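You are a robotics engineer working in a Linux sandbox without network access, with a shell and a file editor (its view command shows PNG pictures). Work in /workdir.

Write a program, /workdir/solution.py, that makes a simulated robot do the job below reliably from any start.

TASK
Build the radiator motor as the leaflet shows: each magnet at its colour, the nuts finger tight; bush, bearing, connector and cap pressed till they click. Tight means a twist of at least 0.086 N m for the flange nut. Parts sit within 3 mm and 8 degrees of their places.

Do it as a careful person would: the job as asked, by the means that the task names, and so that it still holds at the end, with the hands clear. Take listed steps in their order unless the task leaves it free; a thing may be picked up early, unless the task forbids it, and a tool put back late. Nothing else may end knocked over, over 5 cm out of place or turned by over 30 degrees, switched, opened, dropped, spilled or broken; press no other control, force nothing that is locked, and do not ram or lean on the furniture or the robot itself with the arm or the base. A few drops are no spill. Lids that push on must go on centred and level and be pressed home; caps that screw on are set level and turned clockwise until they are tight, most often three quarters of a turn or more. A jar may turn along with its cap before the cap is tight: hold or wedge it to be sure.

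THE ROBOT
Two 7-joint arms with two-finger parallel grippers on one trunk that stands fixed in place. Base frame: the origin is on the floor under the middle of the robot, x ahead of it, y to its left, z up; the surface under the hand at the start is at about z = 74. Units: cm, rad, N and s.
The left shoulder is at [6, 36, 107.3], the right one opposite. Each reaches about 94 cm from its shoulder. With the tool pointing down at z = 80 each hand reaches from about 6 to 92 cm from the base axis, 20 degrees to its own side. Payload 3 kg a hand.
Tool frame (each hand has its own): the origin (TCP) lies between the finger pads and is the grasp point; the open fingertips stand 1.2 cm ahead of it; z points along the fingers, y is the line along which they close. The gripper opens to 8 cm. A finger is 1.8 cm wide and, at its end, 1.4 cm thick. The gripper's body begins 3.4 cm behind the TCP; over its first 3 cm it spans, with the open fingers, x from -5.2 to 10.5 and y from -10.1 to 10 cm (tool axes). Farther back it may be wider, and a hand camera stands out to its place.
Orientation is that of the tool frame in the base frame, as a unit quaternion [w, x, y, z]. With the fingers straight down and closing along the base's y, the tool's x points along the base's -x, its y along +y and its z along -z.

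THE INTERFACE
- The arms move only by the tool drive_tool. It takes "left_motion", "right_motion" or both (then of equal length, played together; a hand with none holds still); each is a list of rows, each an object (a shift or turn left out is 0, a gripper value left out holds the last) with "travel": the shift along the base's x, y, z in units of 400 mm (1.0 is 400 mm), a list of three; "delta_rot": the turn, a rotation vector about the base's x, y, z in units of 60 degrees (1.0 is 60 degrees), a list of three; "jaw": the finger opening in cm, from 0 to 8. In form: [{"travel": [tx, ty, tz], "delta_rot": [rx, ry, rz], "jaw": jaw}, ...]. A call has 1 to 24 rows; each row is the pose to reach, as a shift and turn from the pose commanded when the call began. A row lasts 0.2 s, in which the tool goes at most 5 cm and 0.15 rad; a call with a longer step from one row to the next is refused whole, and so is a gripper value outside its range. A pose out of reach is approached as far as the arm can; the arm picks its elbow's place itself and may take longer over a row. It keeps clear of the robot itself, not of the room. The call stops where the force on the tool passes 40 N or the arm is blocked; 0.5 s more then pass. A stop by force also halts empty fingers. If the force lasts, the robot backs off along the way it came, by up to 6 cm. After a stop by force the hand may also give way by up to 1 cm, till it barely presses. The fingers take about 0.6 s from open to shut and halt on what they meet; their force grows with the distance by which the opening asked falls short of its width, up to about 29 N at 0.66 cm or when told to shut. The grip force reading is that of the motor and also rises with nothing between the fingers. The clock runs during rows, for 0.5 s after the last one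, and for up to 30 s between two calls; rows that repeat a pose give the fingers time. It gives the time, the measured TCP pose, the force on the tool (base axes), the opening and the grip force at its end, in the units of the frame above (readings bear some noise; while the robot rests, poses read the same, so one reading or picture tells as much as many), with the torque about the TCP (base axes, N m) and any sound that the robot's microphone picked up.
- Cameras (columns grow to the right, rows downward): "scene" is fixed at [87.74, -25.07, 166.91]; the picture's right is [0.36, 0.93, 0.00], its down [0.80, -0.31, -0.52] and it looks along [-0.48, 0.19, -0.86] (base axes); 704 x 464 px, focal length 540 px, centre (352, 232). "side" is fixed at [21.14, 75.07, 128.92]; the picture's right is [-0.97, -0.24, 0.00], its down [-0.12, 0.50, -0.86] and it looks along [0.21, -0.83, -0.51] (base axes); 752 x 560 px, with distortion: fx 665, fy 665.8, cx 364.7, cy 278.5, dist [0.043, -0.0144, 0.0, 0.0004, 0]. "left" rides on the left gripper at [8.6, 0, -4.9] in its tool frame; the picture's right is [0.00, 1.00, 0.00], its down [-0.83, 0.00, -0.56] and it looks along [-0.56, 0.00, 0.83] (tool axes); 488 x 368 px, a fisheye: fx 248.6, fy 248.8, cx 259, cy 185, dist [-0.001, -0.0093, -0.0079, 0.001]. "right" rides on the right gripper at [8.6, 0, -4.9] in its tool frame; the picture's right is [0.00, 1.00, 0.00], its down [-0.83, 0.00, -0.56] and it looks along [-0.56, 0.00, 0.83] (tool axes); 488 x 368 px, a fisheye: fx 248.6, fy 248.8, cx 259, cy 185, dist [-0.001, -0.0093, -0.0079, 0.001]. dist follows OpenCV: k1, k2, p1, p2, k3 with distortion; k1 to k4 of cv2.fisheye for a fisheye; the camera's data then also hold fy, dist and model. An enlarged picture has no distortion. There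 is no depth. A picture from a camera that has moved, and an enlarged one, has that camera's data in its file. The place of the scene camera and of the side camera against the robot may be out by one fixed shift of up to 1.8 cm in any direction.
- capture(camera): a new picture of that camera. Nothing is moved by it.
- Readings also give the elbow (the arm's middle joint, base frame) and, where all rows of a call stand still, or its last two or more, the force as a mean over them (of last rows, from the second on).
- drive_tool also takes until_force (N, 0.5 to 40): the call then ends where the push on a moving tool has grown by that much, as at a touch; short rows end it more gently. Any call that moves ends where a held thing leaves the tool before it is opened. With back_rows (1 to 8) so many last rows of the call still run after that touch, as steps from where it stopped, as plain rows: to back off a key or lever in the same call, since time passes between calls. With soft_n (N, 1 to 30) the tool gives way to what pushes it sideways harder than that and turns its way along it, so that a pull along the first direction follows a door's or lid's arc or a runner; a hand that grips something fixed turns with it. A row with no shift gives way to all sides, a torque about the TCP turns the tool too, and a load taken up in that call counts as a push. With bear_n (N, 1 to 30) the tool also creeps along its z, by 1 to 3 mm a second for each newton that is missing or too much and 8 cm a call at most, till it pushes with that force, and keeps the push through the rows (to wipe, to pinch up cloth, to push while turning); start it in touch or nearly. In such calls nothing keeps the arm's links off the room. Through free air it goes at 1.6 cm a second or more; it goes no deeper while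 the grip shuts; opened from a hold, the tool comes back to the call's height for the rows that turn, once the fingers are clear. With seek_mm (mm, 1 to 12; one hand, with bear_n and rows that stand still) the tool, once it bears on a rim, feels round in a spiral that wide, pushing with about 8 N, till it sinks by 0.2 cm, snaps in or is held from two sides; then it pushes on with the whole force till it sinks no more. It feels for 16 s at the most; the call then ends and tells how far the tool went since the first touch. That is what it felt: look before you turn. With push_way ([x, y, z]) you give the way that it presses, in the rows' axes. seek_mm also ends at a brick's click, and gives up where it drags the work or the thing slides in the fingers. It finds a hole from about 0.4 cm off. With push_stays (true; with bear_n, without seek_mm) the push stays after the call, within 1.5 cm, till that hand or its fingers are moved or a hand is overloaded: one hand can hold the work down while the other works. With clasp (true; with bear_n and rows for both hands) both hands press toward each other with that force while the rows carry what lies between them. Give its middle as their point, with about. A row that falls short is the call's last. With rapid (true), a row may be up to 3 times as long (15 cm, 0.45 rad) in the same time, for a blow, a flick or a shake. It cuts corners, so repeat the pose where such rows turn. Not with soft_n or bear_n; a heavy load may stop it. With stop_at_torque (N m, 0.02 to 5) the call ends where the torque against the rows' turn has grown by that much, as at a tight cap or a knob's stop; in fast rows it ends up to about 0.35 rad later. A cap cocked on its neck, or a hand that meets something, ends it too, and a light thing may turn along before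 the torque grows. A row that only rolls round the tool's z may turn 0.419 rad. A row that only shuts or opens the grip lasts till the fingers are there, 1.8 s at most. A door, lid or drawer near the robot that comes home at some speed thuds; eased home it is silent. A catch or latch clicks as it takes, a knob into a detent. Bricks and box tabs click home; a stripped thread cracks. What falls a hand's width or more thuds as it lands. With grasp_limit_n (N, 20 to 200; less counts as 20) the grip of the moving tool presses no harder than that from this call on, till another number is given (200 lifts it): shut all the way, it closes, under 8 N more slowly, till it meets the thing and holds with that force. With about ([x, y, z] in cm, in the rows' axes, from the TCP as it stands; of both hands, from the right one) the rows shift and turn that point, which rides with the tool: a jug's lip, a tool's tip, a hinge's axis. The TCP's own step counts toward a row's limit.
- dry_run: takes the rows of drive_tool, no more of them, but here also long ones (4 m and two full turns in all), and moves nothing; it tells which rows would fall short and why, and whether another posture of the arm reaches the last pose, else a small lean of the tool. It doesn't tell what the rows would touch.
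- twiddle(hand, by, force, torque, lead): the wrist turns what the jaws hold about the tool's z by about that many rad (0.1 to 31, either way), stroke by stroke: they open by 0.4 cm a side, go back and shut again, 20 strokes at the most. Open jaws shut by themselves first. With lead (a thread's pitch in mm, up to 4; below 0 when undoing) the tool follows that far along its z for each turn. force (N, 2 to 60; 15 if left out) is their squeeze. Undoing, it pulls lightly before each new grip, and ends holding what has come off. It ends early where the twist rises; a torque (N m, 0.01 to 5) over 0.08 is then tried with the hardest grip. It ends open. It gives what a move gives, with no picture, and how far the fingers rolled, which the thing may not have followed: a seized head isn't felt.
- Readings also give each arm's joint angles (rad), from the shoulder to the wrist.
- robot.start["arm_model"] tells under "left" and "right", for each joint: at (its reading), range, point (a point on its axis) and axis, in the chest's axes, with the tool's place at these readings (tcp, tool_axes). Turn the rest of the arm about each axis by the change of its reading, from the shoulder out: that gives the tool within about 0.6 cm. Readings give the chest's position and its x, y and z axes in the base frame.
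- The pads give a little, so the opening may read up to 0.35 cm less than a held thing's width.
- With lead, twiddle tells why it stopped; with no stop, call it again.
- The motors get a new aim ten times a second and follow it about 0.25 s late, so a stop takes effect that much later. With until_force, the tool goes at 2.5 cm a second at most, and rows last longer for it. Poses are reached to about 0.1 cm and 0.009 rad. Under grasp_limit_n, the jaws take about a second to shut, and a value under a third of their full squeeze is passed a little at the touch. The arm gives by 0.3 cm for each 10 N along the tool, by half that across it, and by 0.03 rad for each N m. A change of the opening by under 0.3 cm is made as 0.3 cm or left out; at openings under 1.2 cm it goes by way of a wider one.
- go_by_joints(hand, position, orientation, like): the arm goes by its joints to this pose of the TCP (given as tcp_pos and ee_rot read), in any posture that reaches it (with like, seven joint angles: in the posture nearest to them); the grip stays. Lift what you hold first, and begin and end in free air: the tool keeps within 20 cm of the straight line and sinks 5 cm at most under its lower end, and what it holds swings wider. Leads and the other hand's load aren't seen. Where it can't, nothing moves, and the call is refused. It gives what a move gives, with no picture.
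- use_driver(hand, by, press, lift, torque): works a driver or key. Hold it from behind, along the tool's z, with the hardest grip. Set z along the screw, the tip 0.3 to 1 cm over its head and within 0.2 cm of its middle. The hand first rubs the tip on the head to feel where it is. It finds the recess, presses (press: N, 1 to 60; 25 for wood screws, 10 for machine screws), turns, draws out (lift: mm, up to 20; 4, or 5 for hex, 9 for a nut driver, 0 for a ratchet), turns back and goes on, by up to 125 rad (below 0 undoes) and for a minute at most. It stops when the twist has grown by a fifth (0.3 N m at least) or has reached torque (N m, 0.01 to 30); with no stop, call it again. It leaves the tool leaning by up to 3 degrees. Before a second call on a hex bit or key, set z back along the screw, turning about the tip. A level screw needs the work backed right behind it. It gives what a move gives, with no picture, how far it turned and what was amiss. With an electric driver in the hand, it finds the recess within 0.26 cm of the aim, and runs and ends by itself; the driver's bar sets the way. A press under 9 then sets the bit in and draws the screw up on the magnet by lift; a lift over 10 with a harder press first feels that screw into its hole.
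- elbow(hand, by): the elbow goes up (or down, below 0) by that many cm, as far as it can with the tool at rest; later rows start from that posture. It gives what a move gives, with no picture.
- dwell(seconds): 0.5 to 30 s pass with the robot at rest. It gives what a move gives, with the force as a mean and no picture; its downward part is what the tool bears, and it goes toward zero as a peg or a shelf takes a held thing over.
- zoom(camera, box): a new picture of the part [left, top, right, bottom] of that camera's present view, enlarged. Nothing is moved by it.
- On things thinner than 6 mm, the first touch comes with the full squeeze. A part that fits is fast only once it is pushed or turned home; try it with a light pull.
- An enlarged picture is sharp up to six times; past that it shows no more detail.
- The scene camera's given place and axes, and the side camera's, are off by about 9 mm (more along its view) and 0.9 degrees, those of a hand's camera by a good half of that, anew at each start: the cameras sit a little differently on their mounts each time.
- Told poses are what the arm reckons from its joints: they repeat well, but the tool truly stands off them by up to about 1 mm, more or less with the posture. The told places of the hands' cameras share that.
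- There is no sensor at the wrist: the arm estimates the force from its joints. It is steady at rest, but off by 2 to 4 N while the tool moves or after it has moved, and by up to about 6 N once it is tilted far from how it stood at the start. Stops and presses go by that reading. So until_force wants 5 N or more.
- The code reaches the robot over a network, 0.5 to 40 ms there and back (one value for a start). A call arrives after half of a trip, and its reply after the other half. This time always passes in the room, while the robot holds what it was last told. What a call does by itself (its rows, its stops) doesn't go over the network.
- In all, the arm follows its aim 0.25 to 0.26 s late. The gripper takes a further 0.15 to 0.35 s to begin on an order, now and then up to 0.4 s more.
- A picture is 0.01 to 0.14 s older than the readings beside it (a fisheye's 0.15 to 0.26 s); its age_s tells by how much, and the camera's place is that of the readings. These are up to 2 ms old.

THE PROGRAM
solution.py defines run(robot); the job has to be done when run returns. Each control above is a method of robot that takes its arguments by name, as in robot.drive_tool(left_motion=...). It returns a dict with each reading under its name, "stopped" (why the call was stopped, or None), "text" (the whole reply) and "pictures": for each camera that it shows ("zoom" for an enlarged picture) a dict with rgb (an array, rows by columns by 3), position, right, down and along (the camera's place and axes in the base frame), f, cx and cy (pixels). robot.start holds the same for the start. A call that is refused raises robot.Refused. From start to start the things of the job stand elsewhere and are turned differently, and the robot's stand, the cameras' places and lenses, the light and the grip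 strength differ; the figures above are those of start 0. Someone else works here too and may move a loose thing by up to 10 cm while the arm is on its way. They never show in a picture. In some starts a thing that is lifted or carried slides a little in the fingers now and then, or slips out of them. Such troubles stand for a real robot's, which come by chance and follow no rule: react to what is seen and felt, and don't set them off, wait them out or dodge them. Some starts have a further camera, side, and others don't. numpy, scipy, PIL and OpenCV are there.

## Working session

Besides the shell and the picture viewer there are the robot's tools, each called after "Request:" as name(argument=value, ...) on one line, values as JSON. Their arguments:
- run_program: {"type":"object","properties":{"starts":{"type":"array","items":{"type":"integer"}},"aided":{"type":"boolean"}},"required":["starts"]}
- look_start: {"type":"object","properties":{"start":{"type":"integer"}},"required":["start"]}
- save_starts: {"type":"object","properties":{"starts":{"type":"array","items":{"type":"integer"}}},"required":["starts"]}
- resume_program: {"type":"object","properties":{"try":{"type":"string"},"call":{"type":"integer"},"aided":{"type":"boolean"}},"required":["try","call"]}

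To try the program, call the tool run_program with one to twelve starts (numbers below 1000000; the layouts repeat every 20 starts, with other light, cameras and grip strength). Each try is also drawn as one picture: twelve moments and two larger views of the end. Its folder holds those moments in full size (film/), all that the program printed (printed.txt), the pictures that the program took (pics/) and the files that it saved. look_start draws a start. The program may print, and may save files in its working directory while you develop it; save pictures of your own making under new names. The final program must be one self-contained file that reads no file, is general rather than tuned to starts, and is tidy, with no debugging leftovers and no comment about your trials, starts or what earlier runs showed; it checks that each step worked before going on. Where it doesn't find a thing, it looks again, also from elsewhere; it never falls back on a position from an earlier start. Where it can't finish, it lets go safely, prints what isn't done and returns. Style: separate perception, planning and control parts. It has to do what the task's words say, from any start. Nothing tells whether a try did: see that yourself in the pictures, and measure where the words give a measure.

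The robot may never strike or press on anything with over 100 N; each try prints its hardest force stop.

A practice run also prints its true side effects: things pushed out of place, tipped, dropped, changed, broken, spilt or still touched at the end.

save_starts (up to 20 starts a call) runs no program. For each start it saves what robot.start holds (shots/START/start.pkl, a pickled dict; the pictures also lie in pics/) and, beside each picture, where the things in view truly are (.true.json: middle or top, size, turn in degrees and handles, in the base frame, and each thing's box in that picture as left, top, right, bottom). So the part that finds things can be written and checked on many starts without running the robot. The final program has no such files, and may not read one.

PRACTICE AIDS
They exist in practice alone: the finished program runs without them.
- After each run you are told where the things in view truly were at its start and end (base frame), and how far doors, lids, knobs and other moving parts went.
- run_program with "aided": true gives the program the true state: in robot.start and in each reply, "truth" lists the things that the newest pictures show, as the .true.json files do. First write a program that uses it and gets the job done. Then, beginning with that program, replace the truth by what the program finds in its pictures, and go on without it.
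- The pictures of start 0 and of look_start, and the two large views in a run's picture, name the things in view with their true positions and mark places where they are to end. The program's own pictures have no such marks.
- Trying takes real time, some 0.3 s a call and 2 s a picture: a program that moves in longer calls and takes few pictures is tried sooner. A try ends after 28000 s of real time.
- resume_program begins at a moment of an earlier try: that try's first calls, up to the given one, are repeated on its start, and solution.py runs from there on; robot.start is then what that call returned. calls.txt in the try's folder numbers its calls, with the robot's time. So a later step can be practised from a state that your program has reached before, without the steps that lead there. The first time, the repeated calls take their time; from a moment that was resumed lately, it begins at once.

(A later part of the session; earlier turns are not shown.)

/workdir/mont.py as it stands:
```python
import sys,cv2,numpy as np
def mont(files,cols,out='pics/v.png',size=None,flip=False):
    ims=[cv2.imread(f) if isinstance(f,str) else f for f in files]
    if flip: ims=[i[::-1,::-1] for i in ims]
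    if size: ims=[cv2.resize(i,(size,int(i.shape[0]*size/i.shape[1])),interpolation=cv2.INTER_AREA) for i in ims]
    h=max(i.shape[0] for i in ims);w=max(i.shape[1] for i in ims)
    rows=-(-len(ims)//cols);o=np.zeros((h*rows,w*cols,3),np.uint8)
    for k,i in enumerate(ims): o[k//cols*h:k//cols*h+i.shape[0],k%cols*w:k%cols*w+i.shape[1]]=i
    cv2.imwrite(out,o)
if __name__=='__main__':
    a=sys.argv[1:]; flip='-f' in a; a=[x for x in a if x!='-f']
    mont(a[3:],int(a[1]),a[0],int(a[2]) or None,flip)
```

```bash
cd /workdir && cat src/e_find.py src/d_know.py
```

```text
# =============================================================================
# Perception: the housing, the cameras' mounts and the leaflet
# =============================================================================

def pixel_grid(view, step):
    columns, rows = (np.arange(0, size - step + 1, step) + (step - 1) / 2 for size in view.size)
    return np.stack(np.meshgrid(columns, rows), -1)


def find_housing(view, level):
    """The housing's rough pose in an overview: the dark round thing whose edges fit best."""
    shape, grey = SHAPES["housing"], cv2.resize(view.rgb.mean(2), None, fx=0.5, fy=0.5, interpolation=cv2.INTER_AREA)
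    places = view.on_level(pixel_grid(view, 2), level + 2)
    size = int(4 * view.scale(places[len(places) // 2, len(places) // 2]))
    darkness = 1 - cv2.blur(grey, (size, size)) / cv2.blur(grey, (int(2.5 * size),) * 2)
    darkness[(np.abs(places[..., 0] - 50) > 14) | (np.abs(places[..., 1]) > 22)] = 0
    fits = []
    for _, cell in peaks(darkness, size, 0.1)[:3]:
        guesses = [pose((*places[cell][:2], level), turn(a * DEG * Z)) for a in range(-12, 13, 3)]
        fits.append(best_fit([view], shape, guesses, 2.5, grain=0.1, shift=(1, 1, 0), twist=(0, 0, 0.05), slack=0.25))
    found = max(fits, key=lambda found: found.match, default=None)
    return found.pose if found and found.match > 0.35 else None


def peaks(values, spacing, least):
    """(value, cell) of the local maxima above least, highest first."""
    tops = (values == ndimage.maximum_filter(values, max(int(spacing), 3))) & (values > least)
    labels, count = ndimage.label(tops, np.ones((3, 3)))
    return ranked((values[cell], cell) for cell in ndimage.maximum_position(values, labels, range(1, count + 1)))


def calibrate(views, rough, height_doubt=3.0):
    """The camera's true mount, the housing's pose and the worst match, from views of it from several sides."""
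    shape = SHAPES["housing"]
    marks = np.array([p + z * Z for p in STUDS for z in (0, STUD_TOP)])
    seen = []
    for view in views:
        sight = unit(rough[:3, 3] - view.eye)
        guesses = [shifted(rough @ spin(a * DEG), d * sight) for a in (-2.5, 0, 2.5) for d in np.arange(-2.8, 2.9, 0.7)]
        found = best_fit([view], shape, guesses, 2.5, twist=(0.02, 0.02, 0.05), slack=0.25)
        if found.match > 0.45:
            seen.append((view, view.project(apply(found.pose, marks))))
    spread = np.r_[1, 1, 1, 0.02, 0.02, 0.02, 3, 3, height_doubt, 0.003, 0.003, 0.1]

    def mounted(x):
        return nudged(MOUNT, x[:6])

    def place(x, k=None):
        return nudged(rough, x[6:12] if k is None else x[6:12] + x[12 + 6 * k:18 + 6 * k])

    def misfit(x):
        gaps = [view.pixels(apply(inverse(view.tool @ mounted(x)) @ place(x), marks)) - pixels
                for view, pixels in seen]
        return np.r_[np.ravel(gaps), x / spread]

    x = least_squares(misfit, np.zeros(12), loss="soft_l1", x_scale=spread).x
    play = np.tile([0.04] * 3 + [0.0012] * 3, len(views))
    x = align(views, shape, place, np.r_[x, 0 * play], np.r_[spread, play], 0.1, mounted=mounted)
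    for view in views:
        view.set_mount(mounted(x))
    return mounted(x), place(x), min(edge_match(edge_hits(view, shape, place(x, k))) for k, view in enumerate(views))


def red_marks(views, housing):
    """The angles of the two marks on the housing's rim that are red, not blue."""
    def warmth(angle):
        spots = apply(housing, [4.96 * bearing(angle + d) + RIM * Z for d in np.linspace(-0.18, 0.18, 7)])
        colours = np.concatenate([view.colours(spots) for view in views]) + 8
        return np.log(colours[:, 0] / colours[:, 2]).mean()

    return sorted(QUARTERS, key=warmth)[2:]


def find_leaflet(views, housing):
    guesses = [housing @ pose((17, 0, -MAT_HEIGHT / 2), turn(a * DEG * Z)) for a in np.arange(-15, 16, 1.5)]
    return best_fit(views, LEAFLET, guesses, 7, grain=0.2, tries=5, shift=(1, 1, 0), twist=(0, 0, 0.05), slack=0.5,
                    play=0.1)


# =============================================================================
# Perception: loose parts
# =============================================================================

# A tint is (log of red over blue, log of green over their mean); light and shade change it little.
MAT_TINT, TABLE_TINT, TINT_NOISE = vec(0.26, 0.042), vec(0.465, 0.062), vec(0.04, 0.013)


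# Large, middling and small parts: the score from which one counts as seen, and for each part its colours,
# of which the first leads to it, and the least area (cm2) that this one covers.
LOOKS = (
    (0.28, {"armature": (("copper", "grey"), 9), "plate": (("beige",), 9), "shield": (("brass", "grey"), 14)}),
    (0.35, {"red magnet": (("red",), 1.6), "blue magnet": (("blue",), 1.4), "connector": (("yellow",), 1.0),
            "cap": (("grey",), 2.6), "stand": (("wood",), 3.5)}),
    (0.38, {"bearing": (("red", "grey"), 0.2), "bush": (("brass", "grey"), 0.4), "brush": (("grey", "copper"), 0.4),
            "nut": (("grey",), 0.2), "spacer": (("grey",), 0.2)}),
)
COLOURS = {name: colours for _, looks in LOOKS for name, (colours, _) in looks.items()}
ON_SIDE, ON_END, OVER = turn(np.pi / 2 * X), turn(np.pi / 2 * Y), turn(np.pi * X)
LEVEL = np.eye(3)
# The ways in which a part can rest: its attitude, the turn after which it looks the same, and the step to try.
RESTS = {
    "bush": [(LEVEL, 1, 1), (ON_SIDE, 180, 15)],
    "spacer": [(LEVEL, 1, 1), (ON_SIDE, 180, 15)],
    "bearing": [(LEVEL, 1, 1), (ON_SIDE, 180, 15)],
    "stand": [(LEVEL, 1, 1)],
    "cap": [(LEVEL, 1, 1), (OVER, 1, 1), (ON_SIDE, 360, 15)],
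    "nut": [(LEVEL, 60, 15), (OVER, 60, 15), (turn(100 * DEG * X), 360, 15)],
    "brush": [(LEVEL, 180, 12), (OVER, 180, 12), (ON_SIDE, 360, 12), (ON_END, 360, 15)],
    "connector": [(ON_END, 360, 12), (ON_SIDE, 360, 12), (LEVEL, 180, 12), (OVER, 180, 12)],
    "magnet": [(LEVEL, 360, 8), (ON_END, 180, 9), (ON_END.T, 180, 9)],
    "armature": [(LEVEL, 1, 1), (turn(22 * DEG * X), 360, 20)],
    "plate": [(LEVEL, 360, 5)],
    "shield": [(LEVEL, 360, 4)],
}


def landed(shape, T, bench, eye):
    """T moved along the line of sight until the shape rests on the mat or the table."""
    for _ in range(2):
        points = apply(T, shape.points)
        sight = apply(T, shape.middle) - eye
        on_mat = bench.mat_depth(points) > 0.08
        T = shifted(T, sight / sight[2] * (bench.housing[2, 3] - MAT_HEIGHT * ~on_mat - points[:, 2]).max())
    return T


def resting_poses(kind, spot, bench, eye):
    """Lists of poses at a spot, one list for each way of resting, with how far their tilt is in doubt."""
    shape = SHAPES[kind]
    depth = bench.mat_depth(spot)
    outward = -unit([bench.mat_depth(spot + e) - bench.mat_depth(spot - e) for e in (0.1 * X, 0.1 * Y, 0 * Z)])
    on_edge = -shape.radius - 0.4 < depth < 0.9
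    slopes = [(0,)] + ([(4, 8) if shape.radius > 4 else (13, 26, 39, 50)] if on_edge else [])
    for (R, period, step), tilts in itertools.product(RESTS[kind], slopes):
        attitudes = [turn(tilt * DEG * np.cross(Z, outward)) @ turn(a * DEG * Z) @ R
                     for tilt in tilts for a in range(0, period, step)]
        poses = [landed(shape, pose(spot - A @ shape.middle, A), bench, eye) for A in attitudes]
        yield poses, 0.15 if tilts[0] else 0.06 if np.abs(R[2]).max() < 0.999 or R is not LEVEL else 0.0


def dot_evidence(view, T):
    """What a view says for or against a brush's copper dot being where pose T has it."""
    spots = apply(T, [(0, 0, 1.1), (0.6, 0, 1.04), (-0.6, 0, 1.04)])
    if unit(view.eye - spots[0]) @ T[:3, 2] < 0.3:
        return 0
    colours = view.colours(spots) + 8
    warmth = np.log(colours[:, 0] / colours[:, 2])
    return 60 * np.clip((warmth[0] - warmth[1:].max() - 0.25) / 0.2, -1, 1)


def locate(views, kind, spot, reach, bench, others=(), known=None):
    """The fit of a part near a spot that the views give most evidence for.

    The first view leads the search; a pose already known is kept unless another is clearly better.
    """
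    shape, view = SHAPES[kind], views[0]
    grain = max(0.05, 0.015 * shape.radius)
    for _ in range(2):
        starts = ranked((score, T, doubt) for poses, doubt in resting_poses(kind, spot, bench, view.eye)
                        for score, T in search(view, shape, poses, reach, others, grain)[:6 if shape.radius > 6 else 2])
        spot, before = apply(starts[0][1], shape.middle) if starts else spot, spot
        if flat_distance(spot, before) * shape.radius < 0.15 * np.linalg.norm(spot - view.eye):
            break  # near enough to the first spot for the perspective to have been right
    starts = [(0, landed(shape, T, bench, view.eye), doubt) for score, T, doubt in starts[:8] if score > 0.6 * starts[0][0]]
    if known is not None:
        starts.append((0.1, known, 0.0 if known[2, 2] > 0.99995 else 0.1))
    fits = []
    for favour, T, doubt in starts:
        found = fit(views, shape, T, (1, 1, 0.05 + doubt), (doubt, doubt, 0.3), 3 * grain, others)
        dots = sum(dot_evidence(v, found.pose) for v in views) if kind == "brush" else 0
        fits.append((found.evidence + abs(found.evidence) * (favour - 0.5 * doubt) + dots, found))
    return ranked(fits)[0][1] if fits else None


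def blurred(image, sigma):
    """A wide Gaussian blur, done on a smaller copy."""
    factor = min(1.0, 2 / sigma)
    small = cv2.resize(image, None, fx=factor, fy=factor, interpolation=cv2.INTER_AREA)
    small = cv2.GaussianBlur(small, (0, 0), sigma * factor, borderType=cv2.BORDER_CONSTANT)
    return cv2.resize(small, image.shape[1::-1])


def disc(radius):
    return cv2.getStructuringElement(cv2.MORPH_ELLIPSE, (2 * int(round(radius)) + 1,) * 2)


def grown(mask, radius):
    """The mask made wider by so many cells, or narrower if that is negative."""
    return (cv2.dilate if radius > 0 else cv2.erode)(mask.astype(np.uint8), disc(abs(radius))) > 0


class Scan:
    """A view, at half its resolution, split into bare ground and what stands out from it."""

    def __init__(self, view, bench):
        self.view, self.bench = view, bench
        self.rays = view.ray(pixel_grid(view, 2))
        drop = np.minimum(self.rays[..., 2:], -0.05)
        top, self.places = (view.eye + self.rays * (bench.housing[2, 3] - d - view.eye[2]) / drop for d in (0, MAT_HEIGHT))
        self.scale = view.scale(top[len(top) // 2, len(top) // 2]) / 2
        self.spread = (self.scale * (top - view.eye) @ view.camera[:3, 2] * 2 / view.f) ** 2
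        x, y, _ = np.moveaxis(bench.local(self.places), -1, 0)
        self.open = (x > TABLE_FRONT + 0.3) & (x < 45) & (y > TABLE_RIGHT + 0.6) & (y < 70) & (self.rays[..., 2] < -0.3)
        self.hide(bench.fixtures()[:-1] + [(fingers(view.opening), view.tool), (PALM, view.tool)], 0.35)
        small = cv2.resize(view.rgb, self.open.shape[::-1], interpolation=cv2.INTER_AREA)
        red, green, blue = np.moveaxis(np.log(cv2.GaussianBlur(small, (0, 0), max(0.6, 0.03 * self.scale)) + 8), -1, 0)
        self.tint = np.stack([red - blue, green - (red + blue) / 2], -1)
        oddness = self.balance(np.maximum(bench.mat_depth(top), bench.mat_depth(self.places)))
        self.odd = grown(grown(oddness > 3, -0.09 * self.scale), 0.09 * self.scale)
        warm, green = np.moveaxis(self.tint, -1, 0)
        x, y, _ = np.moveaxis(bench.local(top), -1, 0)
        label = (x > LABEL_X[0] - 0.25) & (x < LABEL_X[1] + 0.25) & (np.abs(y) < LABEL_HALF + 0.3)
        paper = label & (warm > 0.06) & (warm < 0.3)
        self.open &= ~grown(grown(paper, 0.25 * self.scale), -0.2 * self.scale)
        gold = green - 0.1 * warm - 0.017
        self.colours = {
            "grey": (warm < 0.2) & (warm > -0.4) & (np.abs(green) < 0.1) & (oddness > 2), "blue": warm < -0.35,
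            "red": (green < -0.1) & (warm > 0.25), "copper": (warm > 0.6) & (np.abs(green + 0.03) < 0.12),
            "beige": (gold > 0.017) & (oddness > 2), "brass": gold > 0.045, "yellow": gold > 0.15,
            "wood": (warm > 0.36) & (np.abs(gold) < 0.035) & (oddness > 2.5)}

    def balance(self, mat_depth):
        """Takes the light's colour out of the tints; returns how unlike the ground each cell is."""
        step = TABLE_TINT - MAT_TINT
        for sigma, tolerance in ((50, 3), (50, 2), (4, 2), (2.5, 1.5), (0, 0)):
            share = np.clip((self.tint - MAT_TINT)[..., 0] / step[0], mat_depth < -0.3, mat_depth < 0.4)
            rest = self.tint - MAT_TINT - share[..., None] * step
            oddness = np.linalg.norm(rest / TINT_NOISE, axis=-1)
            if sigma:
                weight = self.open * np.exp(-0.5 * (oddness / tolerance) ** 2)
                sums = blurred(np.dstack([weight, weight[..., None] * rest]), min(sigma * self.scale, 200))
                self.tint = self.tint - sums[..., 1:] / (sums[..., :1] + 0.02)
        return oddness

    def silhouette(self, shape, T):
        mask = np.zeros(self.rays.shape[:2], bool)
        middle = apply(T, shape.middle) - self.view.eye
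        distance = np.linalg.norm(middle)
        near = self.rays @ middle > np.sqrt(max(distance ** 2 - shape.radius ** 2, 0))
        if near.any():
            back = inverse(T)
            far = self.view.eye + (distance + shape.radius) * self.rays[near]
            mask[near] = shape.hides(apply(back, far), apply(back, self.view.eye))
        return mask

    def hide(self, bodies, margin):
        for shape, T in bodies:
            mask = self.silhouette(shape, T)
            if mask.any():
                self.open &= ~ndimage.binary_fill_holes(grown(mask, margin * self.scale))

    def cover(self, thing):
        """The share of a thing that is in plain view, and how well its colours fill that and nothing around it."""
        inside = self.silhouette(thing.shape, thing.pose)
        coloured = np.any([self.colours[colour] for colour in COLOURS[thing.name]], axis=0) & self.open
        around = grown(inside, 0.45 * self.scale) & ~grown(inside, 0.2 * self.scale)
        shown = (inside & self.open).sum()
        framed = self.view.within(self.view.project(apply(thing.pose, thing.shape.points))).mean()
        return (framed ** 6 * shown / (inside.sum() + 1),
                (inside & coloured).sum() / (shown + 2 * (around & coloured).sum() + 1))

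    def rate(self, name, found):
        """The thing at a fitted pose, scored by its edges and colours."""
        thing = Thing(name, found.pose, views=[self.view])
        share, fill = self.cover(thing)
        thing.score = found.match * fill * min(share / 0.45, 1)
        return thing

    def seeds(self, name, least, zone):
        """Places within the zone where there is enough of a part's leading colour."""
        shape = SHAPES[name.split()[-1]]
        sigma = 0.7 * shape.radius
        cells = self.colours[COLOURS[name][0]] & self.open
        area = blurred(cells * self.spread, sigma * self.scale) * 2 * np.pi * sigma ** 2
        for _, cell in peaks(area, 2 * sigma * self.scale, least):
            if zone[cell]:
                height = self.bench.level(self.places[cell]) + shape.middle[2]
                yield self.view.eye + self.rays[cell] * (height - self.view.eye[2]) / self.rays[cell][2]

    def missing(self, things):
        """Those of the known things that are gone; the others are taken out of the picture."""
        gone = []
        for thing in sorted(things, key=lambda thing: np.linalg.norm(thing.middle - self.view.eye)):
            share, fill = self.cover(thing)
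            if share > 0.5 and fill < 0.25:
                gone.append(thing)
            else:
                self.hide([(thing.shape, thing.pose)], 0.4)
        return gone

    def recognise(self, zone, sizes=LOOKS):
        """The parts that lie in a zone of the picture."""
        things = []
        for sure, looks in sizes:
            tried, rivals = collections.defaultdict(list), []
            while True:
                others = [(thing.shape, thing.pose) for thing in things] + [(SHAPES["housing"], self.bench.housing)]
                for name, (_, least) in looks.items():
                    kind = name.split()[-1]
                    reach = 0.5 + 0.35 * SHAPES[kind].radius
                    for spot in itertools.islice(self.seeds(name, least, zone), 5):
                        if all(flat_distance(spot, other) > reach / 2 for other in tried[name]):
                            tried[name].append(spot)
                            found = locate([self.view], kind, spot, reach, self.bench, others)
                            rivals += [(name, found)] if found else []
                rated = ranked((self.rate(*rival).score, rival) for rival in rivals)
                note_rivals([self.rate(*rival) for rival in rivals])
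                rivals = [rival for score, rival in rated if score > sure / 2]
                if not rated or rated[0][0] < sure:
                    break
                things.append(self.rate(*rivals.pop(0)))
                self.hide([(things[-1].shape, things[-1].pose)], 0.25)
        return things

    def blobs(self):
        """(place, reach) of the patches that nothing known accounts for, largest first."""
        odd = grown(self.odd & self.open, 0.5 * self.scale)
        labels, count = ndimage.label(odd)
        found = []
        for k in range(1, count + 1):
            cells = (labels == k) & self.odd & self.open
            if cells.sum() > 0.45 * self.scale ** 2:
                places = self.view.on_level(2 * np.argwhere(cells)[:, ::-1] + 0.5, self.bench.housing[2, 3])
                middle = (places.min(0) + places.max(0)) / 2
                found.append((cells.sum(), middle, np.linalg.norm(places - middle, axis=1).max()))
        return [blob[1:] for blob in ranked(found)]

    def zone(self, place, reach):
        """The cells that see the mat's level within reach of a place."""
        drop = (place[2] - self.view.eye[2]) / np.minimum(self.rays[..., 2:], -0.05)
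        return np.linalg.norm(self.view.eye + self.rays * drop - place, axis=-1) < reach


# =============================================================================
# Perception: parts in the hand and in the motor
# =============================================================================

def fit_held(view, shape, inside, others):
    """The fit of a held part whose pose in the tool frame was inside, unless it has clearly slid from there."""
    def fitted(T):
        return fit([view], shape, T, (0.1, 0.1, 0.08), (0.03, 0.06, 0.05), 0.12, others, view.tool[:3, :3], 0.01)

    slides = itertools.product((-0.6, -0.3, 0, 0.3, 0.6), (-0.25, 0.1, 0.45, 0.8), (-13, 0, 13))
    slid = max((fitted(view.tool @ pose((x, 0, z)) @ spin(a * DEG, Y) @ inside) for x, z, a in slides),
               key=lambda found: found.evidence)
    found = fitted(view.tool @ inside)
    return fitted(slid.pose) if slid.evidence > 1.25 * found.evidence + 5 else found


def fit_motor(view, bench, others):
    return fit([view], bench.motor(), bench.housing, (0.15, 0.15, 0.1), (0.005, 0.005, 0.01), 0.12, others, play=0.005)


def fit_seated(view, kind, seat, others):
    """The fit of a part that was let go at a seat, and may have stayed above it."""
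    angles = np.arange(0, 60, 15) * DEG if kind == "nut" else [0]
    fits = [fit([view], SHAPES[kind], shifted(seat @ spin(a), z * Z), (0.08, 0.08, 0.15), (0.04, 0.04, 0.1), 0.12,
                others, play=0.005) for z in (0, 0.3, 0.6, 0.95) for a in angles]
    return max(fits, key=lambda found: found.match)


def fit_perched(views, kind, T, others):
    """The fit of a part that lies on the motor in any way near pose T."""
    shape, tilt = SHAPES[kind], 0.5 / SHAPES[kind].radius
    guesses = [nudged(T, np.r_[0, 0, z, tilt * axis]) for z in (0, 0.5) for axis in (0 * X, X, -X, Y, -Y)]
    starts = [guess for _, guess in search(views[0], shape, guesses, 1.2, others)[:4]] + [T]
    return max((fit(views, shape, start, (0.3, 0.3, 0.3), (0.15, 0.15, 0.15), 0.2, others) for start in starts),
               key=lambda found: found.evidence)


def sits(found, seat):
    """Whether a fit shows a part in its seat."""
    offset = inverse(seat) @ found.pose
    return found.match > 0.3 and np.abs(offset[:3, 3]).max() < 0.27 and offset[2, 2] > np.cos(7 * DEG)


# =============================================================================
# Perception: what is known about the bench
# =============================================================================

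class Thing:
    """A part as it was last seen, with the pictures that showed it."""

    def __init__(self, name, T, score=0.0, views=()):
        self.name, self.pose, self.score, self.views = name, T, score, list(views)
        self.kind = name.split()[-1]
        self.shape = SHAPES[self.kind]

    @property
    def middle(self):
        return apply(self.pose, self.shape.middle)

    @property
    def tilt(self):
        return angle_between(self.pose[:3, 2], Z)

    def righted(self):
        """The thing with its own z upward, if it is the same either way up."""
        if self.kind in REVERSIBLE and self.tilt > np.pi / 2:
            self.pose = self.pose @ pose(2 * self.shape.middle[2] * Z) @ spin(np.pi, X)
        return self


class Bench:
    """The housing, the parts built into it (in its frame), the leaflet and the things that lie about."""

    def __init__(self, housing, leaflet):
        self.housing, self.leaflet = housing, leaflet
        self.built = [Thing("housing", pose())]
        self.loose = []

    def motor(self):
        return Group((thing.shape, thing.pose) for thing in self.built)

    def local(self, points):
        return apply(inverse(self.housing), points)

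    def mat_depth(self, points):
        """How far points lie inside the mat's outline; negative outside."""
        x, y, _ = np.moveaxis(self.local(points), -1, 0)
        return np.min([x - MAT_X[0], MAT_X[1] - x, y - MAT_Y[0], MAT_Y[1] - y], axis=0)

    def level(self, points):
        """The height of the mat or the table under points."""
        return self.housing[2, 3] - MAT_HEIGHT * (self.mat_depth(points) < 0)

    def on_motor(self, thing):
        points = self.local(apply(thing.pose, thing.shape.points))
        return flat_distance(thing.middle, self.housing[:3, 3]) < 7.5 and points[:, 2].min() > 0.2

    def ground(self):
        return [(TABLE, self.housing), (MAT, self.housing)]

    def fixtures(self):
        """What stays where it is, as (shape, pose) pairs."""
        return ([(thing.shape, self.housing @ thing.pose) for thing in self.built]
                + [(LEAFLET, self.leaflet), (CLOTH, self.housing), (WALL, self.housing)])

    def bodies(self, without=None):
        """Everything that stands on the table or beside it, as (shape, pose) pairs."""
        return self.fixtures() + [(thing.shape, thing.pose) for thing in self.loose if thing is not without]

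    def near(self, point, reach, without=None):
        """The bodies that may come within reach of a point."""
        return [(shape, T) for shape, T in self.bodies(without)
                if flat_distance(apply(T, shape.middle), point) < reach + min(shape.radius, 9)]
```

```bash
cd /workdir && cat dev.py vv.py dbg.py t13.py; grep -n "puzzle\|searching\|^found" runs/021_start87/notes.txt | cut -c1-260 | head -80
```

```text
import glob,pickle,time,sys,os
_src=''.join(open(f).read() for f in sorted(glob.glob('/workdir/src/*.py')))
exec(compile(_src,'ALL','exec'))
from mont import mont
np.set_printoptions(suppress=True,linewidth=200,precision=3)
def load(run,tag=None,hand=None,mount=None):
    out=[]
    for p in pickle.load(open(glob.glob(f'/workdir/runs/{run}*/views.pkl')[0],'rb')):
        if (tag is None or p['tag']==tag) and (hand is None or p['hand']==hand):
            m=MOUNT if mount is None else mount[p['hand']]
            v=View(p,m,p['opening']); v.hand=p['hand']; v.tag=p['tag']; out.append(v)
    return out
def draw(view,items,others=(),k=1,gain=None,flip=True):
    g=gain or min(2.5,230/np.percentile(view.rgb,97))
    im=np.clip(view.rgb[...,::-1]*g,0,255).astype(np.uint8)
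    im=cv2.resize(im,None,fx=k,fy=k,interpolation=cv2.INTER_CUBIC)
    for (shape,T),c in zip(items,[(0,255,0),(255,0,255),(255,255,0),(0,0,255)]*9):
        _,px,_=visible_edges(shape,T,view,others)
        for p in px: cv2.circle(im,tuple(np.round(((p+.5)*k-.5)*16).astype(int)),14,c,-1,cv2.LINE_AA,4)
    return np.ascontiguousarray(im[::-1,::-1]) if flip else im
def profile_map(views,T,rs,zs,angles=None):
    a=np.arange(90)*4*DEG if angles is None else angles
    M=np.zeros((len(zs),len(rs)))
    for v in views:
        for i,z in enumerate(zs):
            P=np.stack([rs[:,None]*np.cos(a),rs[:,None]*np.sin(a),z+0*rs[:,None]*a],-1)
            Q=P+0.01*np.stack([-np.sin(a),np.cos(a),0*a],-1)
            p=v.project(apply(T,P)); n=unit((v.project(apply(T,Q))-p)[...,::-1]*(1,-1))
            gx,gy=(sample(g,p) for g in v.slopes)
            e=edge_strength(gx,gy,n[...,:1],n[...,1:])[1]
            M[i]+=(e/(e+.06)).mean(1)
    return M/len(views)
def profile_peaks(M,rs,zs,n=12):
    pk=np.argwhere((M==ndimage.maximum_filter(M,(9,3))))
    pk=sorted(pk,key=lambda p:-M[p[0],p[1]])[:n]
    return [(round(float(rs[j]),2),round(float(zs[i]),2),round(float(M[i,j]),2)) for i,j in pk]
def topview(v,T,z,half,res):
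    g=np.arange(half,-half,-res)-res/2
    Xg,Yg=np.meshgrid(g,g,indexing='ij')
    im=sample(v.rgb,v.project(apply(T,np.stack([Xg,Yg,0*Xg+z],-1))))
    return np.clip(im[...,::-1]*min(2.5,230/np.percentile(v.rgb,97)),0,255).astype(np.uint8)
def tune(views,build,params,Ts,free=None,mounts=None,slack=0.1,iters=4,pose_spread=(1,1,1,.02,.02,.3),others=()):
    """Fit shape params (dict), poses Ts (dict keyed by view.key) and optionally mounts (dict by hand)."""
    names=list(free if free is not None else params); params=dict(params); keys=list(Ts); hs=list(mounts or [])
    n=len(names)+6*len(keys)+6*len(hs)
    for it in range(iters):
        stage=max(0.02,slack/2**it)
        S=build(**params); D=[build(**{**params,k:params[k]+1e-4}) for k in names]
        R,O,W,SC=[],[],[],[]
        for v in views:
            if mounts: v.set_mount(mounts[v.hand])
            T=Ts[v.key]; eye=apply(inverse(T),v.eye)
            pts,px,nr=visible_edges(S,T,v,others)
            if not len(pts): continue
            allp,_=S.edges(eye); idx=[int(np.argmin(((allp-p)**2).sum(1))) for p in pts]
            J=np.zeros((len(pts),n))
            for j,d in enumerate(D):
                q=d.edges(eye)[0]
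                if len(q)!=len(allp):
                    from scipy.spatial import cKDTree
                    dd,ii=cKDTree(q).query(pts); q=np.where(dd[:,None]<1e-3,q[ii],pts)
                else: q=q[idx]
                J[:,j]=((v.project(apply(T,q))-px)*nr).sum(1)/1e-4
            for j in range(6):
                e=np.eye(6)[j]*1e-4
                J[:,len(names)+6*keys.index(v.key)+j]=((v.project(apply(nudged(T,e),pts))-px)*nr).sum(1)/1e-4
                if mounts: J[:,len(names)+6*len(keys)+6*hs.index(v.hand)+j]=((v.pixels(apply(inverse(v.tool@nudged(mounts[v.hand],e))@T,pts))-px)*nr).sum(1)/1e-4
            sc=v.scale(T[:3,3]); o,s=edge_candidates(v,px,nr,int(max(4,2*stage*sc)))
            R.append(J);O.append(o);W.append(s);SC.append(np.full(len(pts),sc))
        R,O,W,SC=map(np.concatenate,(R,O,W,SC))
        prior=np.diag(1/np.square(np.r_[[0.1]*len(names),list(pose_spread)*len(keys),[.5,.5,.5,.01,.01,.01]*len(hs)]))
        step=np.zeros(n)
        for width in np.geomspace(stage,stage/3,10):
            sg=np.maximum(width*SC,.9); gap=O-(R@step)[:,None]; w=W*np.exp(-.5*(gap/sg[:,None])**2); t=w.sum(1)
            aim=(w*O).sum(1)/(t+1e-9); A=R*(t/(t+.2)/(2*sg)**2)[:,None]
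            step=np.linalg.solve(A.T@R+prior,A.T@aim)
        for j,k in enumerate(names): params[k]+=step[j]
        for j,k in enumerate(keys): Ts[k]=nudged(Ts[k],step[len(names)+6*j:][:6])
        for j,h in enumerate(hs): mounts[h]=nudged(mounts[h],step[len(names)+6*len(keys)+6*j:][:6])
    for v in views:
        if mounts: v.set_mount(mounts[v.hand])
    return {k:round(float(x),3) for k,x in params.items()}
def show(T): return np.r_[T[:3,3],turn_of(T[:3,:3])/DEG].round(2)
def loadv(run):
    out=[]
    with open(glob.glob(f'/workdir/runs/{run}*/views.pks')[0],'rb') as f:
        while True:
            try: p=pickle.load(f)
            except EOFError: break
            if p['rgb'].ndim<3: p['rgb']=cv2.imdecode(p['rgb'],1)
            v=View(p,p['mount'],p['opening'],p['bias']); v.bias=p["bias"]; v.hand=p["hand"]; v.tag=p["tag"]; v.point=p['point']; v.call=p['call']; v.truth=p.get('truth'); out.append(v)
    return out
def loadc(s,run='016'):
    """views with the calibrated mounts, and the bench"""
    V=loadv(f'{run}_start{s}'); f=f'/workdir/cache/cal{run}_{s}.pkl'
    if not os.path.exists(f):
        H=pickle.load(open(glob.glob(f'/workdir/runs/{run}_start{s}/cal.pkl')[0],'rb'))[3]
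        for v in V[:10]: v.set_mount(MOUNT)
        ml,TL,_=calibrate(V[1:5],H); mr,TR,_=calibrate(V[6:10],H)
        pickle.dump((ml,mr,(TR-TL)[:3,3],pose(TR[:3,3],turn(heading(TL[:3,0]+TR[:3,0])*Z))),open(f,'wb'))
    ml,mr,bias,H=pickle.load(open(f,'rb'))
    for v in V:
        if v.hand=='left': v.tool=shifted(v.tool,bias-v.bias)
        v.set_mount(ml if v.hand=='left' else mr)
    return V,H
RIV=[]
def note_rivals(r): RIV.append(r)
def note(*a): print(*a)
def note_drift(*a): pass
def note_leap(lift, arm, target):
    if lift: note('leap', lift, arm.side, target[:3,3].round(), (wrist_angles(target, arm.sign) / DEG).round())
import sys
from dev import *
run=sys.argv[1]; V=loadv(run); idx=[i for a in sys.argv[4:] for i in (range(int(a.split('-')[0]),int(a.split('-')[1])+1) if '-' in a else [int(a)])] or range(len(V))
ims=[]
for i in idx:
    if i>=len(V): continue
    im=draw(V[i],[]); cv2.putText(im,f'{i} {V[i].tag}',(5,28),0,1,(0,255,255),2); ims.append(im)
mont(ims,int(sys.argv[2]),size=int(sys.argv[3]))


# ---- development hooks ----
import pickle as _pk, time as _tm
np.set_printoptions(suppress=True, linewidth=220, precision=2)
_VIEWS = []
_look, _call = Arm.look, Link.call
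def _look2(self, point, half):
    v = _look(self, point, half)
    import sys
    v.number = len(_VIEWS)
    _VIEWS.append(dict(v._picture, rgb=cv2.imencode('.png',v._picture['rgb'])[1], truth=Link.last.get('truth'), hand=self.side, tag=sys._getframe(1).f_code.co_name, opening=self.opening, mount=self.mount, bias=self.bias.copy(), point=np.array(point), call=Link.count))
    with open('views.pks', 'ab') as f: _pk.dump(_VIEWS[-1], f)
    _VIEWS[-1] = None
    return v
Link.count = 0; Link.last = {}
def _call2(self, control, **a):
    r = _call(self, control, **a); Link.count += 1; Link.last = r
    with open('replies.txt', 'a') as f:
        f.write(f"#{Link.count} {control} { {k: (v if 'motion' not in k else (len(v), np.round(np.array(v[-1]['travel'])*40,2).tolist(), v[-1].get('jaw'))) for k, v in a.items()} }\n{r['text']}\n")
    return r
_vinit = View.__init__
def _vinit2(self, picture, *a, **k): _vinit(self, picture, *a, **k); self._picture = picture
View.__init__ = _vinit2
Arm.look, Link.call = _look2, _call2
def show(T): return np.r_[T[:3,3],turn_of(T[:3,:3])/DEG].round(2)
import builtins as _b
def note(*a):
    with open('notes.txt', 'a') as f: _b.print(f'[{Link.count} v{len(_VIEWS)-1}]', *a, file=f)
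def print(*a):
    note('>>', *a)
    if not str(a[0]).startswith('Fitted'): _b.print(*a)
def extra(r): return [l for l in r['text'].split('\n') if not l.startswith(('left_','right_','chest','t:')) and 'joints allow' not in l]
def note_rivals(r): pass
_run = run
def run(robot):
    t0 = _tm.process_time()
    try: _run(robot)
    finally:
        import resource
        note('cpu', round(_tm.process_time() - t0), 't', Link.last.get('t'), 'MB', resource.getrusage(resource.RUSAGE_SELF).ru_maxrss // 1024)
def note_drift(arm, foreseen, onward):
    d = np.linalg.norm(arm.linkage.frames(foreseen)[1][3] - arm.linkage.frames(arm.angles)[1][3])
    if onward is None and d > 1.5: note('drift', arm.side, round(d, 1), arm.angles, foreseen)
def note_leap(lift, arm, target):
    if lift: note('leap', lift, arm.side, target[:3,3].round(), (wrist_angles(target, arm.sign) / DEG).round())
from dev import *
start=pickle.load(open('shots/10/start.pkl','rb'))
def why(s,side,q,p,ang,on=3.5,roll=None):
    sg=1 if side=='left' else -1
    V,H=loadc(s); b=Bench(H,find_leaflet([V[0],V[5]],H).pose)
    b.loose=[Thing(*a) for a in pickle.load(open(f'cache/loose{s}.pkl','rb'))]
    L=Linkage(start['arm_model'][side],pose(start['chest position']),sg); q=np.array(q)
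    T=pose(p,attitude(*np.array(ang)*DEG)); S=L.frames(q)[0]
    legs=route(S,T,2,Space(b.bodies(),sg),H[2,3]+12); print('legs',legs and [len(l) for l in legs])
    if not legs: return
    rows=sum(legs,[])+path([T,T@pose(on*Z)],sg); room=Space(b.bodies()+b.ground(),sg)
    if roll is not None: q=L.swings(q,roll)[-1]
    for t in rows:
        q=L.solve(q,t)
        if q is None: print('none'); break
        print('  ',t[:3,3].round(1),q.round(2),np.minimum(L.leeway(q,room),9).round(1),round(stretch(t,sg),1))
if __name__=='__main__':
    why(28,'right',[0.721,0.197,0.025,2.345,-0.126,1.083,-0.142],[33.093,-11.785,79.714],[-30,-28,0])
    why(20,'left',[0.544,0.28,0.099,2.226,-0.15,1.121,-0.13],[37.611,14.057,79.533],[0,-28,0])
8:[48 v16] puzzle [ 28.93 -20.47  74.98] 0.8
12:[63 v25] puzzle [ 28.92 -20.6   74.98] 0.8
16:[75 v30] puzzle [78.53 30.4  74.98] 0.9
32:[114 v39] puzzle [27.39 21.37 74.98] 2.0
51:[161 v49] puzzle [31.2  45.8  74.98] 1.3
62:[185 v53] puzzle [41.55 36.54 74.98] 1.1
166:[460 v109] puzzle [ 28.9  -20.48  74.98] 0.8
270:[719 v152] searching nut 5
277:[745 v159] puzzle [74.89 34.53 74.98] 1.2
279:[745 v159] searching nut 5
288:[772 v167] searching nut 5
293:[794 v173] puzzle [79.33 29.96 74.98] 2.5
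295:[794 v173] searching nut 5
307:[831 v185] puzzle [53.68  5.37 74.98] 2.4
316:[856 v194] puzzle [66.02 48.73 74.98] 6.0
```

```bash
cd /workdir && python3 vv.py 021_start87 3 480 16 25 109
```

```text
(no output)
```

View /workdir/pics/v.png

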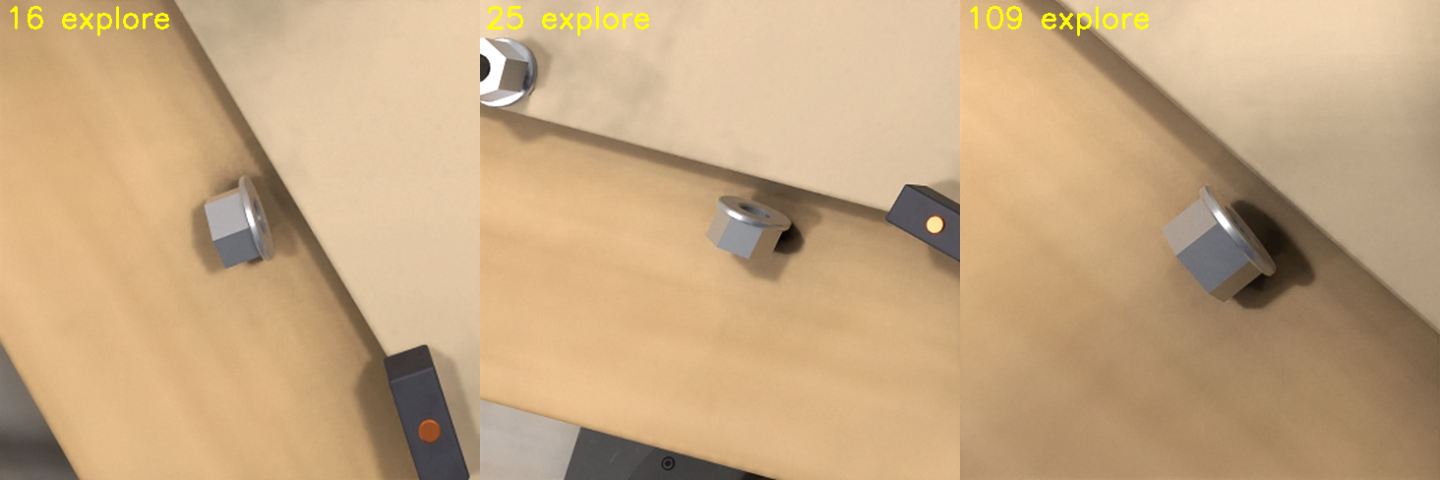

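```bash
cd /workdir && sed -n 1,30p runs/021_start87/notes.txt | cut -c1-420; echo ...; sed -n 160,170p runs/021_start87/notes.txt | cut -c1-420; echo ...; sed -n 268,330p runs/021_start87/notes.txt | cut -c1-300
```

```text
[14 v4] calibrated left [47.11  8.04 74.79  0.03  0.04 -0.03] 0.68
[18 v4] felt True 0.06798829868955636 [0.  2.7 6.4]
[20 v4] recalibrated left [47.11  8.04 74.86  0.03  0.05 -0.01] 0.68 [ 0.04 -0.01 -0.03  0.27 -0.14 -0.3 ]
[32 v9] calibrated right [47.05  7.9  74.97 -0.01  0.07  0.06] 0.75
[36 v9] felt True 0.005919541016368157 [-1.6 -4.   5.3]
[38 v9] recalibrated right [47.05  7.9  74.98 -0.01  0.08  0.05] 0.75 [ 0.1  -0.17 -0.01 -0.08  0.37  0.39]
[38 v9] bench [47.05  7.9  74.98  0.    0.    0.02] [66.41  6.22 74.53  0.    0.   10.47] [-0.06 -0.14  0.12] [1.5707963267948966, 4.71238898038469]
[48 v16] puzzle [ 28.93 -20.47  74.98] 0.8
[51 v19] found armature [51.  -8.1 78.5] t0 0.48; connector [26.4 -9.9 74.7] t100 0.86; cap [ 45.7 -20.4  75.5] t0 0.73; nut [34.1 -8.1 75.4] t0 0.75; nut [ 30.9 -14.2  75.4] t0 0.60; spacer [ 42.4 -12.5  75.3] t0 0.61; brush [26.9 -4.8 74.6] t0 0.48; brush [ 37.8 -21.4  75.5] t0 0.71; bearing [26.9 -0.6 74.5] t0 0.51; brush [ 30.2 -25.1  75.5] t0 0.86; bush [ 58.1 -12.8  75.5] t0 0.69;
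[55 v21] found brush [ 56.7 -27.4  75.5] t0 0.77;
[58 v22] found
[63 v25] puzzle [ 28.92 -20.6   74.98] 0.8
[63 v25] found nut [ 40.2 -37.1  74.5] t0 0.71;
[67 v26] found plate [49.4 23.3 75.8] t0 0.35; red magnet [26.7 21.6 75.5] t0 0.87; blue magnet [35.6 32.3 76.4] t0 0.85; blue magnet [32.4 22.5 76.4] t0 0.70;
[71 v28] found shield [53.6 38.9 75.8] t0 0.77;
[75 v30] puzzle [78.53 30.4  74.98] 0.9
[75 v30] found
[78 v31] found red magnet [30.7 45.  76.1] t12 0.82;
[83 v33] found bush [ 58.2 -12.8  75.5] t0 0.84;
[83 v33] top bush [ 58.21 -12.78  74.98   0.     0.    -0.01] 0
[87 v34] two bush [ 58.21 -12.78  74.98   0.     0.    -0.02] [-0.    0.01  0.    0.    0.   -0.02] 0.77
[89 v34] at grasp [ 0.02 -0.04 -0.03] [ 0.8  0.6 -0.7] [89.98 -0.    0.  ]
[91 v34] shut 1.84 29.0 [ 0.7  0.5 -0.5]
[96 v35] held [-0.01 -0.07  0.02] [-0.05 -0.08 -0.  ] 0.73
[97 v36] motor [ 0.05  0.01 -0.03 -0.19  0.04  0.06] 0.64
[101 v36] down 0 [0.01 0.03 0.13] [-0.3 -0.6  0.9] 1.84
[102 v36] press 12 [0.01 0.03 0.11] [-4.1 -5.3 12.2] 0
[103 v36] press 21 [ 0.02  0.06 -0.2 ] [-3.4 -4.9 19.7] 1
[108 v37] motor [ 0.09  0.08  0.02 -0.07  0.1   0.08] 0.67
[108 v37] CHECK bush [ 0.01  0.05  0.01 -0.6  -0.57  0.  ] 0.69
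...
[446 v104] held [ 0.03 -0.05 -0.01] [-0.25  0.21 -0.08] 0.81
[447 v105] motor [ 0.03  0.02  0.03 -0.09  0.18  0.26] 0.65
[452 v105] down 0 [0.03 0.   0.03] [-1.5 -0.6  3.9] 0.82
[455 v106] motor [ 0.02  0.03  0.06 -0.06 -0.01  0.22] 0.67
[455 v106] CHECK brush [-0.01  0.01  0.03  0.66 -0.12  0.53] 0.7
[455 v106] >> Fitted: brush.
[460 v109] puzzle [ 28.9  -20.48  74.98] 0.8
[460 v109] found brush [ 30.2 -25.1  75.5] t0 0.85;
[460 v109] top brush [ 30.21 -25.07  74.99   0.     0.    76.16] 0
[462 v109] stand up 2.11 2.02 [-13.84  16.    -0.  ] [ 37.04 -22.12  76.58] [60. 16.  0.]
[465 v110] two brush [ 30.2  -25.09  75.01   0.     0.    76.08] [-0.02  0.01  0.02  0.    0.   -0.08] 0.83
...
[719 v152] CHECK nut [ 0.01  0.01  0.   -1.17 -0.25 45.82] 0.65
[719 v152] >> Fitted: nut.
[719 v152] searching nut 5
[724 v154] found brush [ 28.9 -20.5  75. ] t89 0.67;
[725 v154] swung right [12.0, -31.1, 139.01] [ 0.55 -0.02  0.13  2.66 -0.11  0.98 -0.13] [ 0.22  0.   -0.22 -0.    0.   -0.    0.  ] [0.03 0.  ]
[726 v154] drift right 3.3 [ 0.11 -0.63 -0.16  2.74 -0.11  1.03  0.03] [-0.06 -0.63  0.    2.75  0.    1.02 -0.06]
[730 v155] found
[734 v156] found
[738 v157] found
[745 v159] puzzle [74.89 34.53 74.98] 1.2
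[745 v159] found
[745 v159] searching nut 5
[750 v160] found
[753 v161] found
[756 v162] found
[759 v163] found
[763 v164] found
[766 v165] found
[769 v166] found
[772 v167] found
[772 v167] searching nut 5
[777 v168] found
[782 v169] found
[786 v170] found
[790 v171] found
[794 v173] puzzle [79.33 29.96 74.98] 2.5
[794 v173] found
[794 v173] searching nut 5
[798 v174] found
[801 v175] found
[804 v176] found
[807 v177] found
[810 v178] found
[813 v179] found
[816 v180] found
[819 v181] found
[822 v182] found
[825 v182] swung left [-5.59, 35.29, 137.8] [-0.06 -0.62  0.    2.75  0.    1.02 -0.07] [ 0.  0.  0. -0. -0.  0.  0.] [0.02 0.  ]
[827 v183] found
[831 v185] puzzle [53.68  5.37 74.98] 2.4
[831 v185] found
[834 v186] found
[837 v187] found
[840 v188] found
[843 v189] found
[846 v190] found
[849 v191] found
[852 v192] found
[856 v194] puzzle [66.02 48.73 74.98] 6.0
[856 v194] found
[856 v194] >> Stopped, as no nut was found. Not fitted: 1 x nut, 1 x cap, 1 x connector.
[857 v194] cpu 173 t 1630.3 MB 371
```

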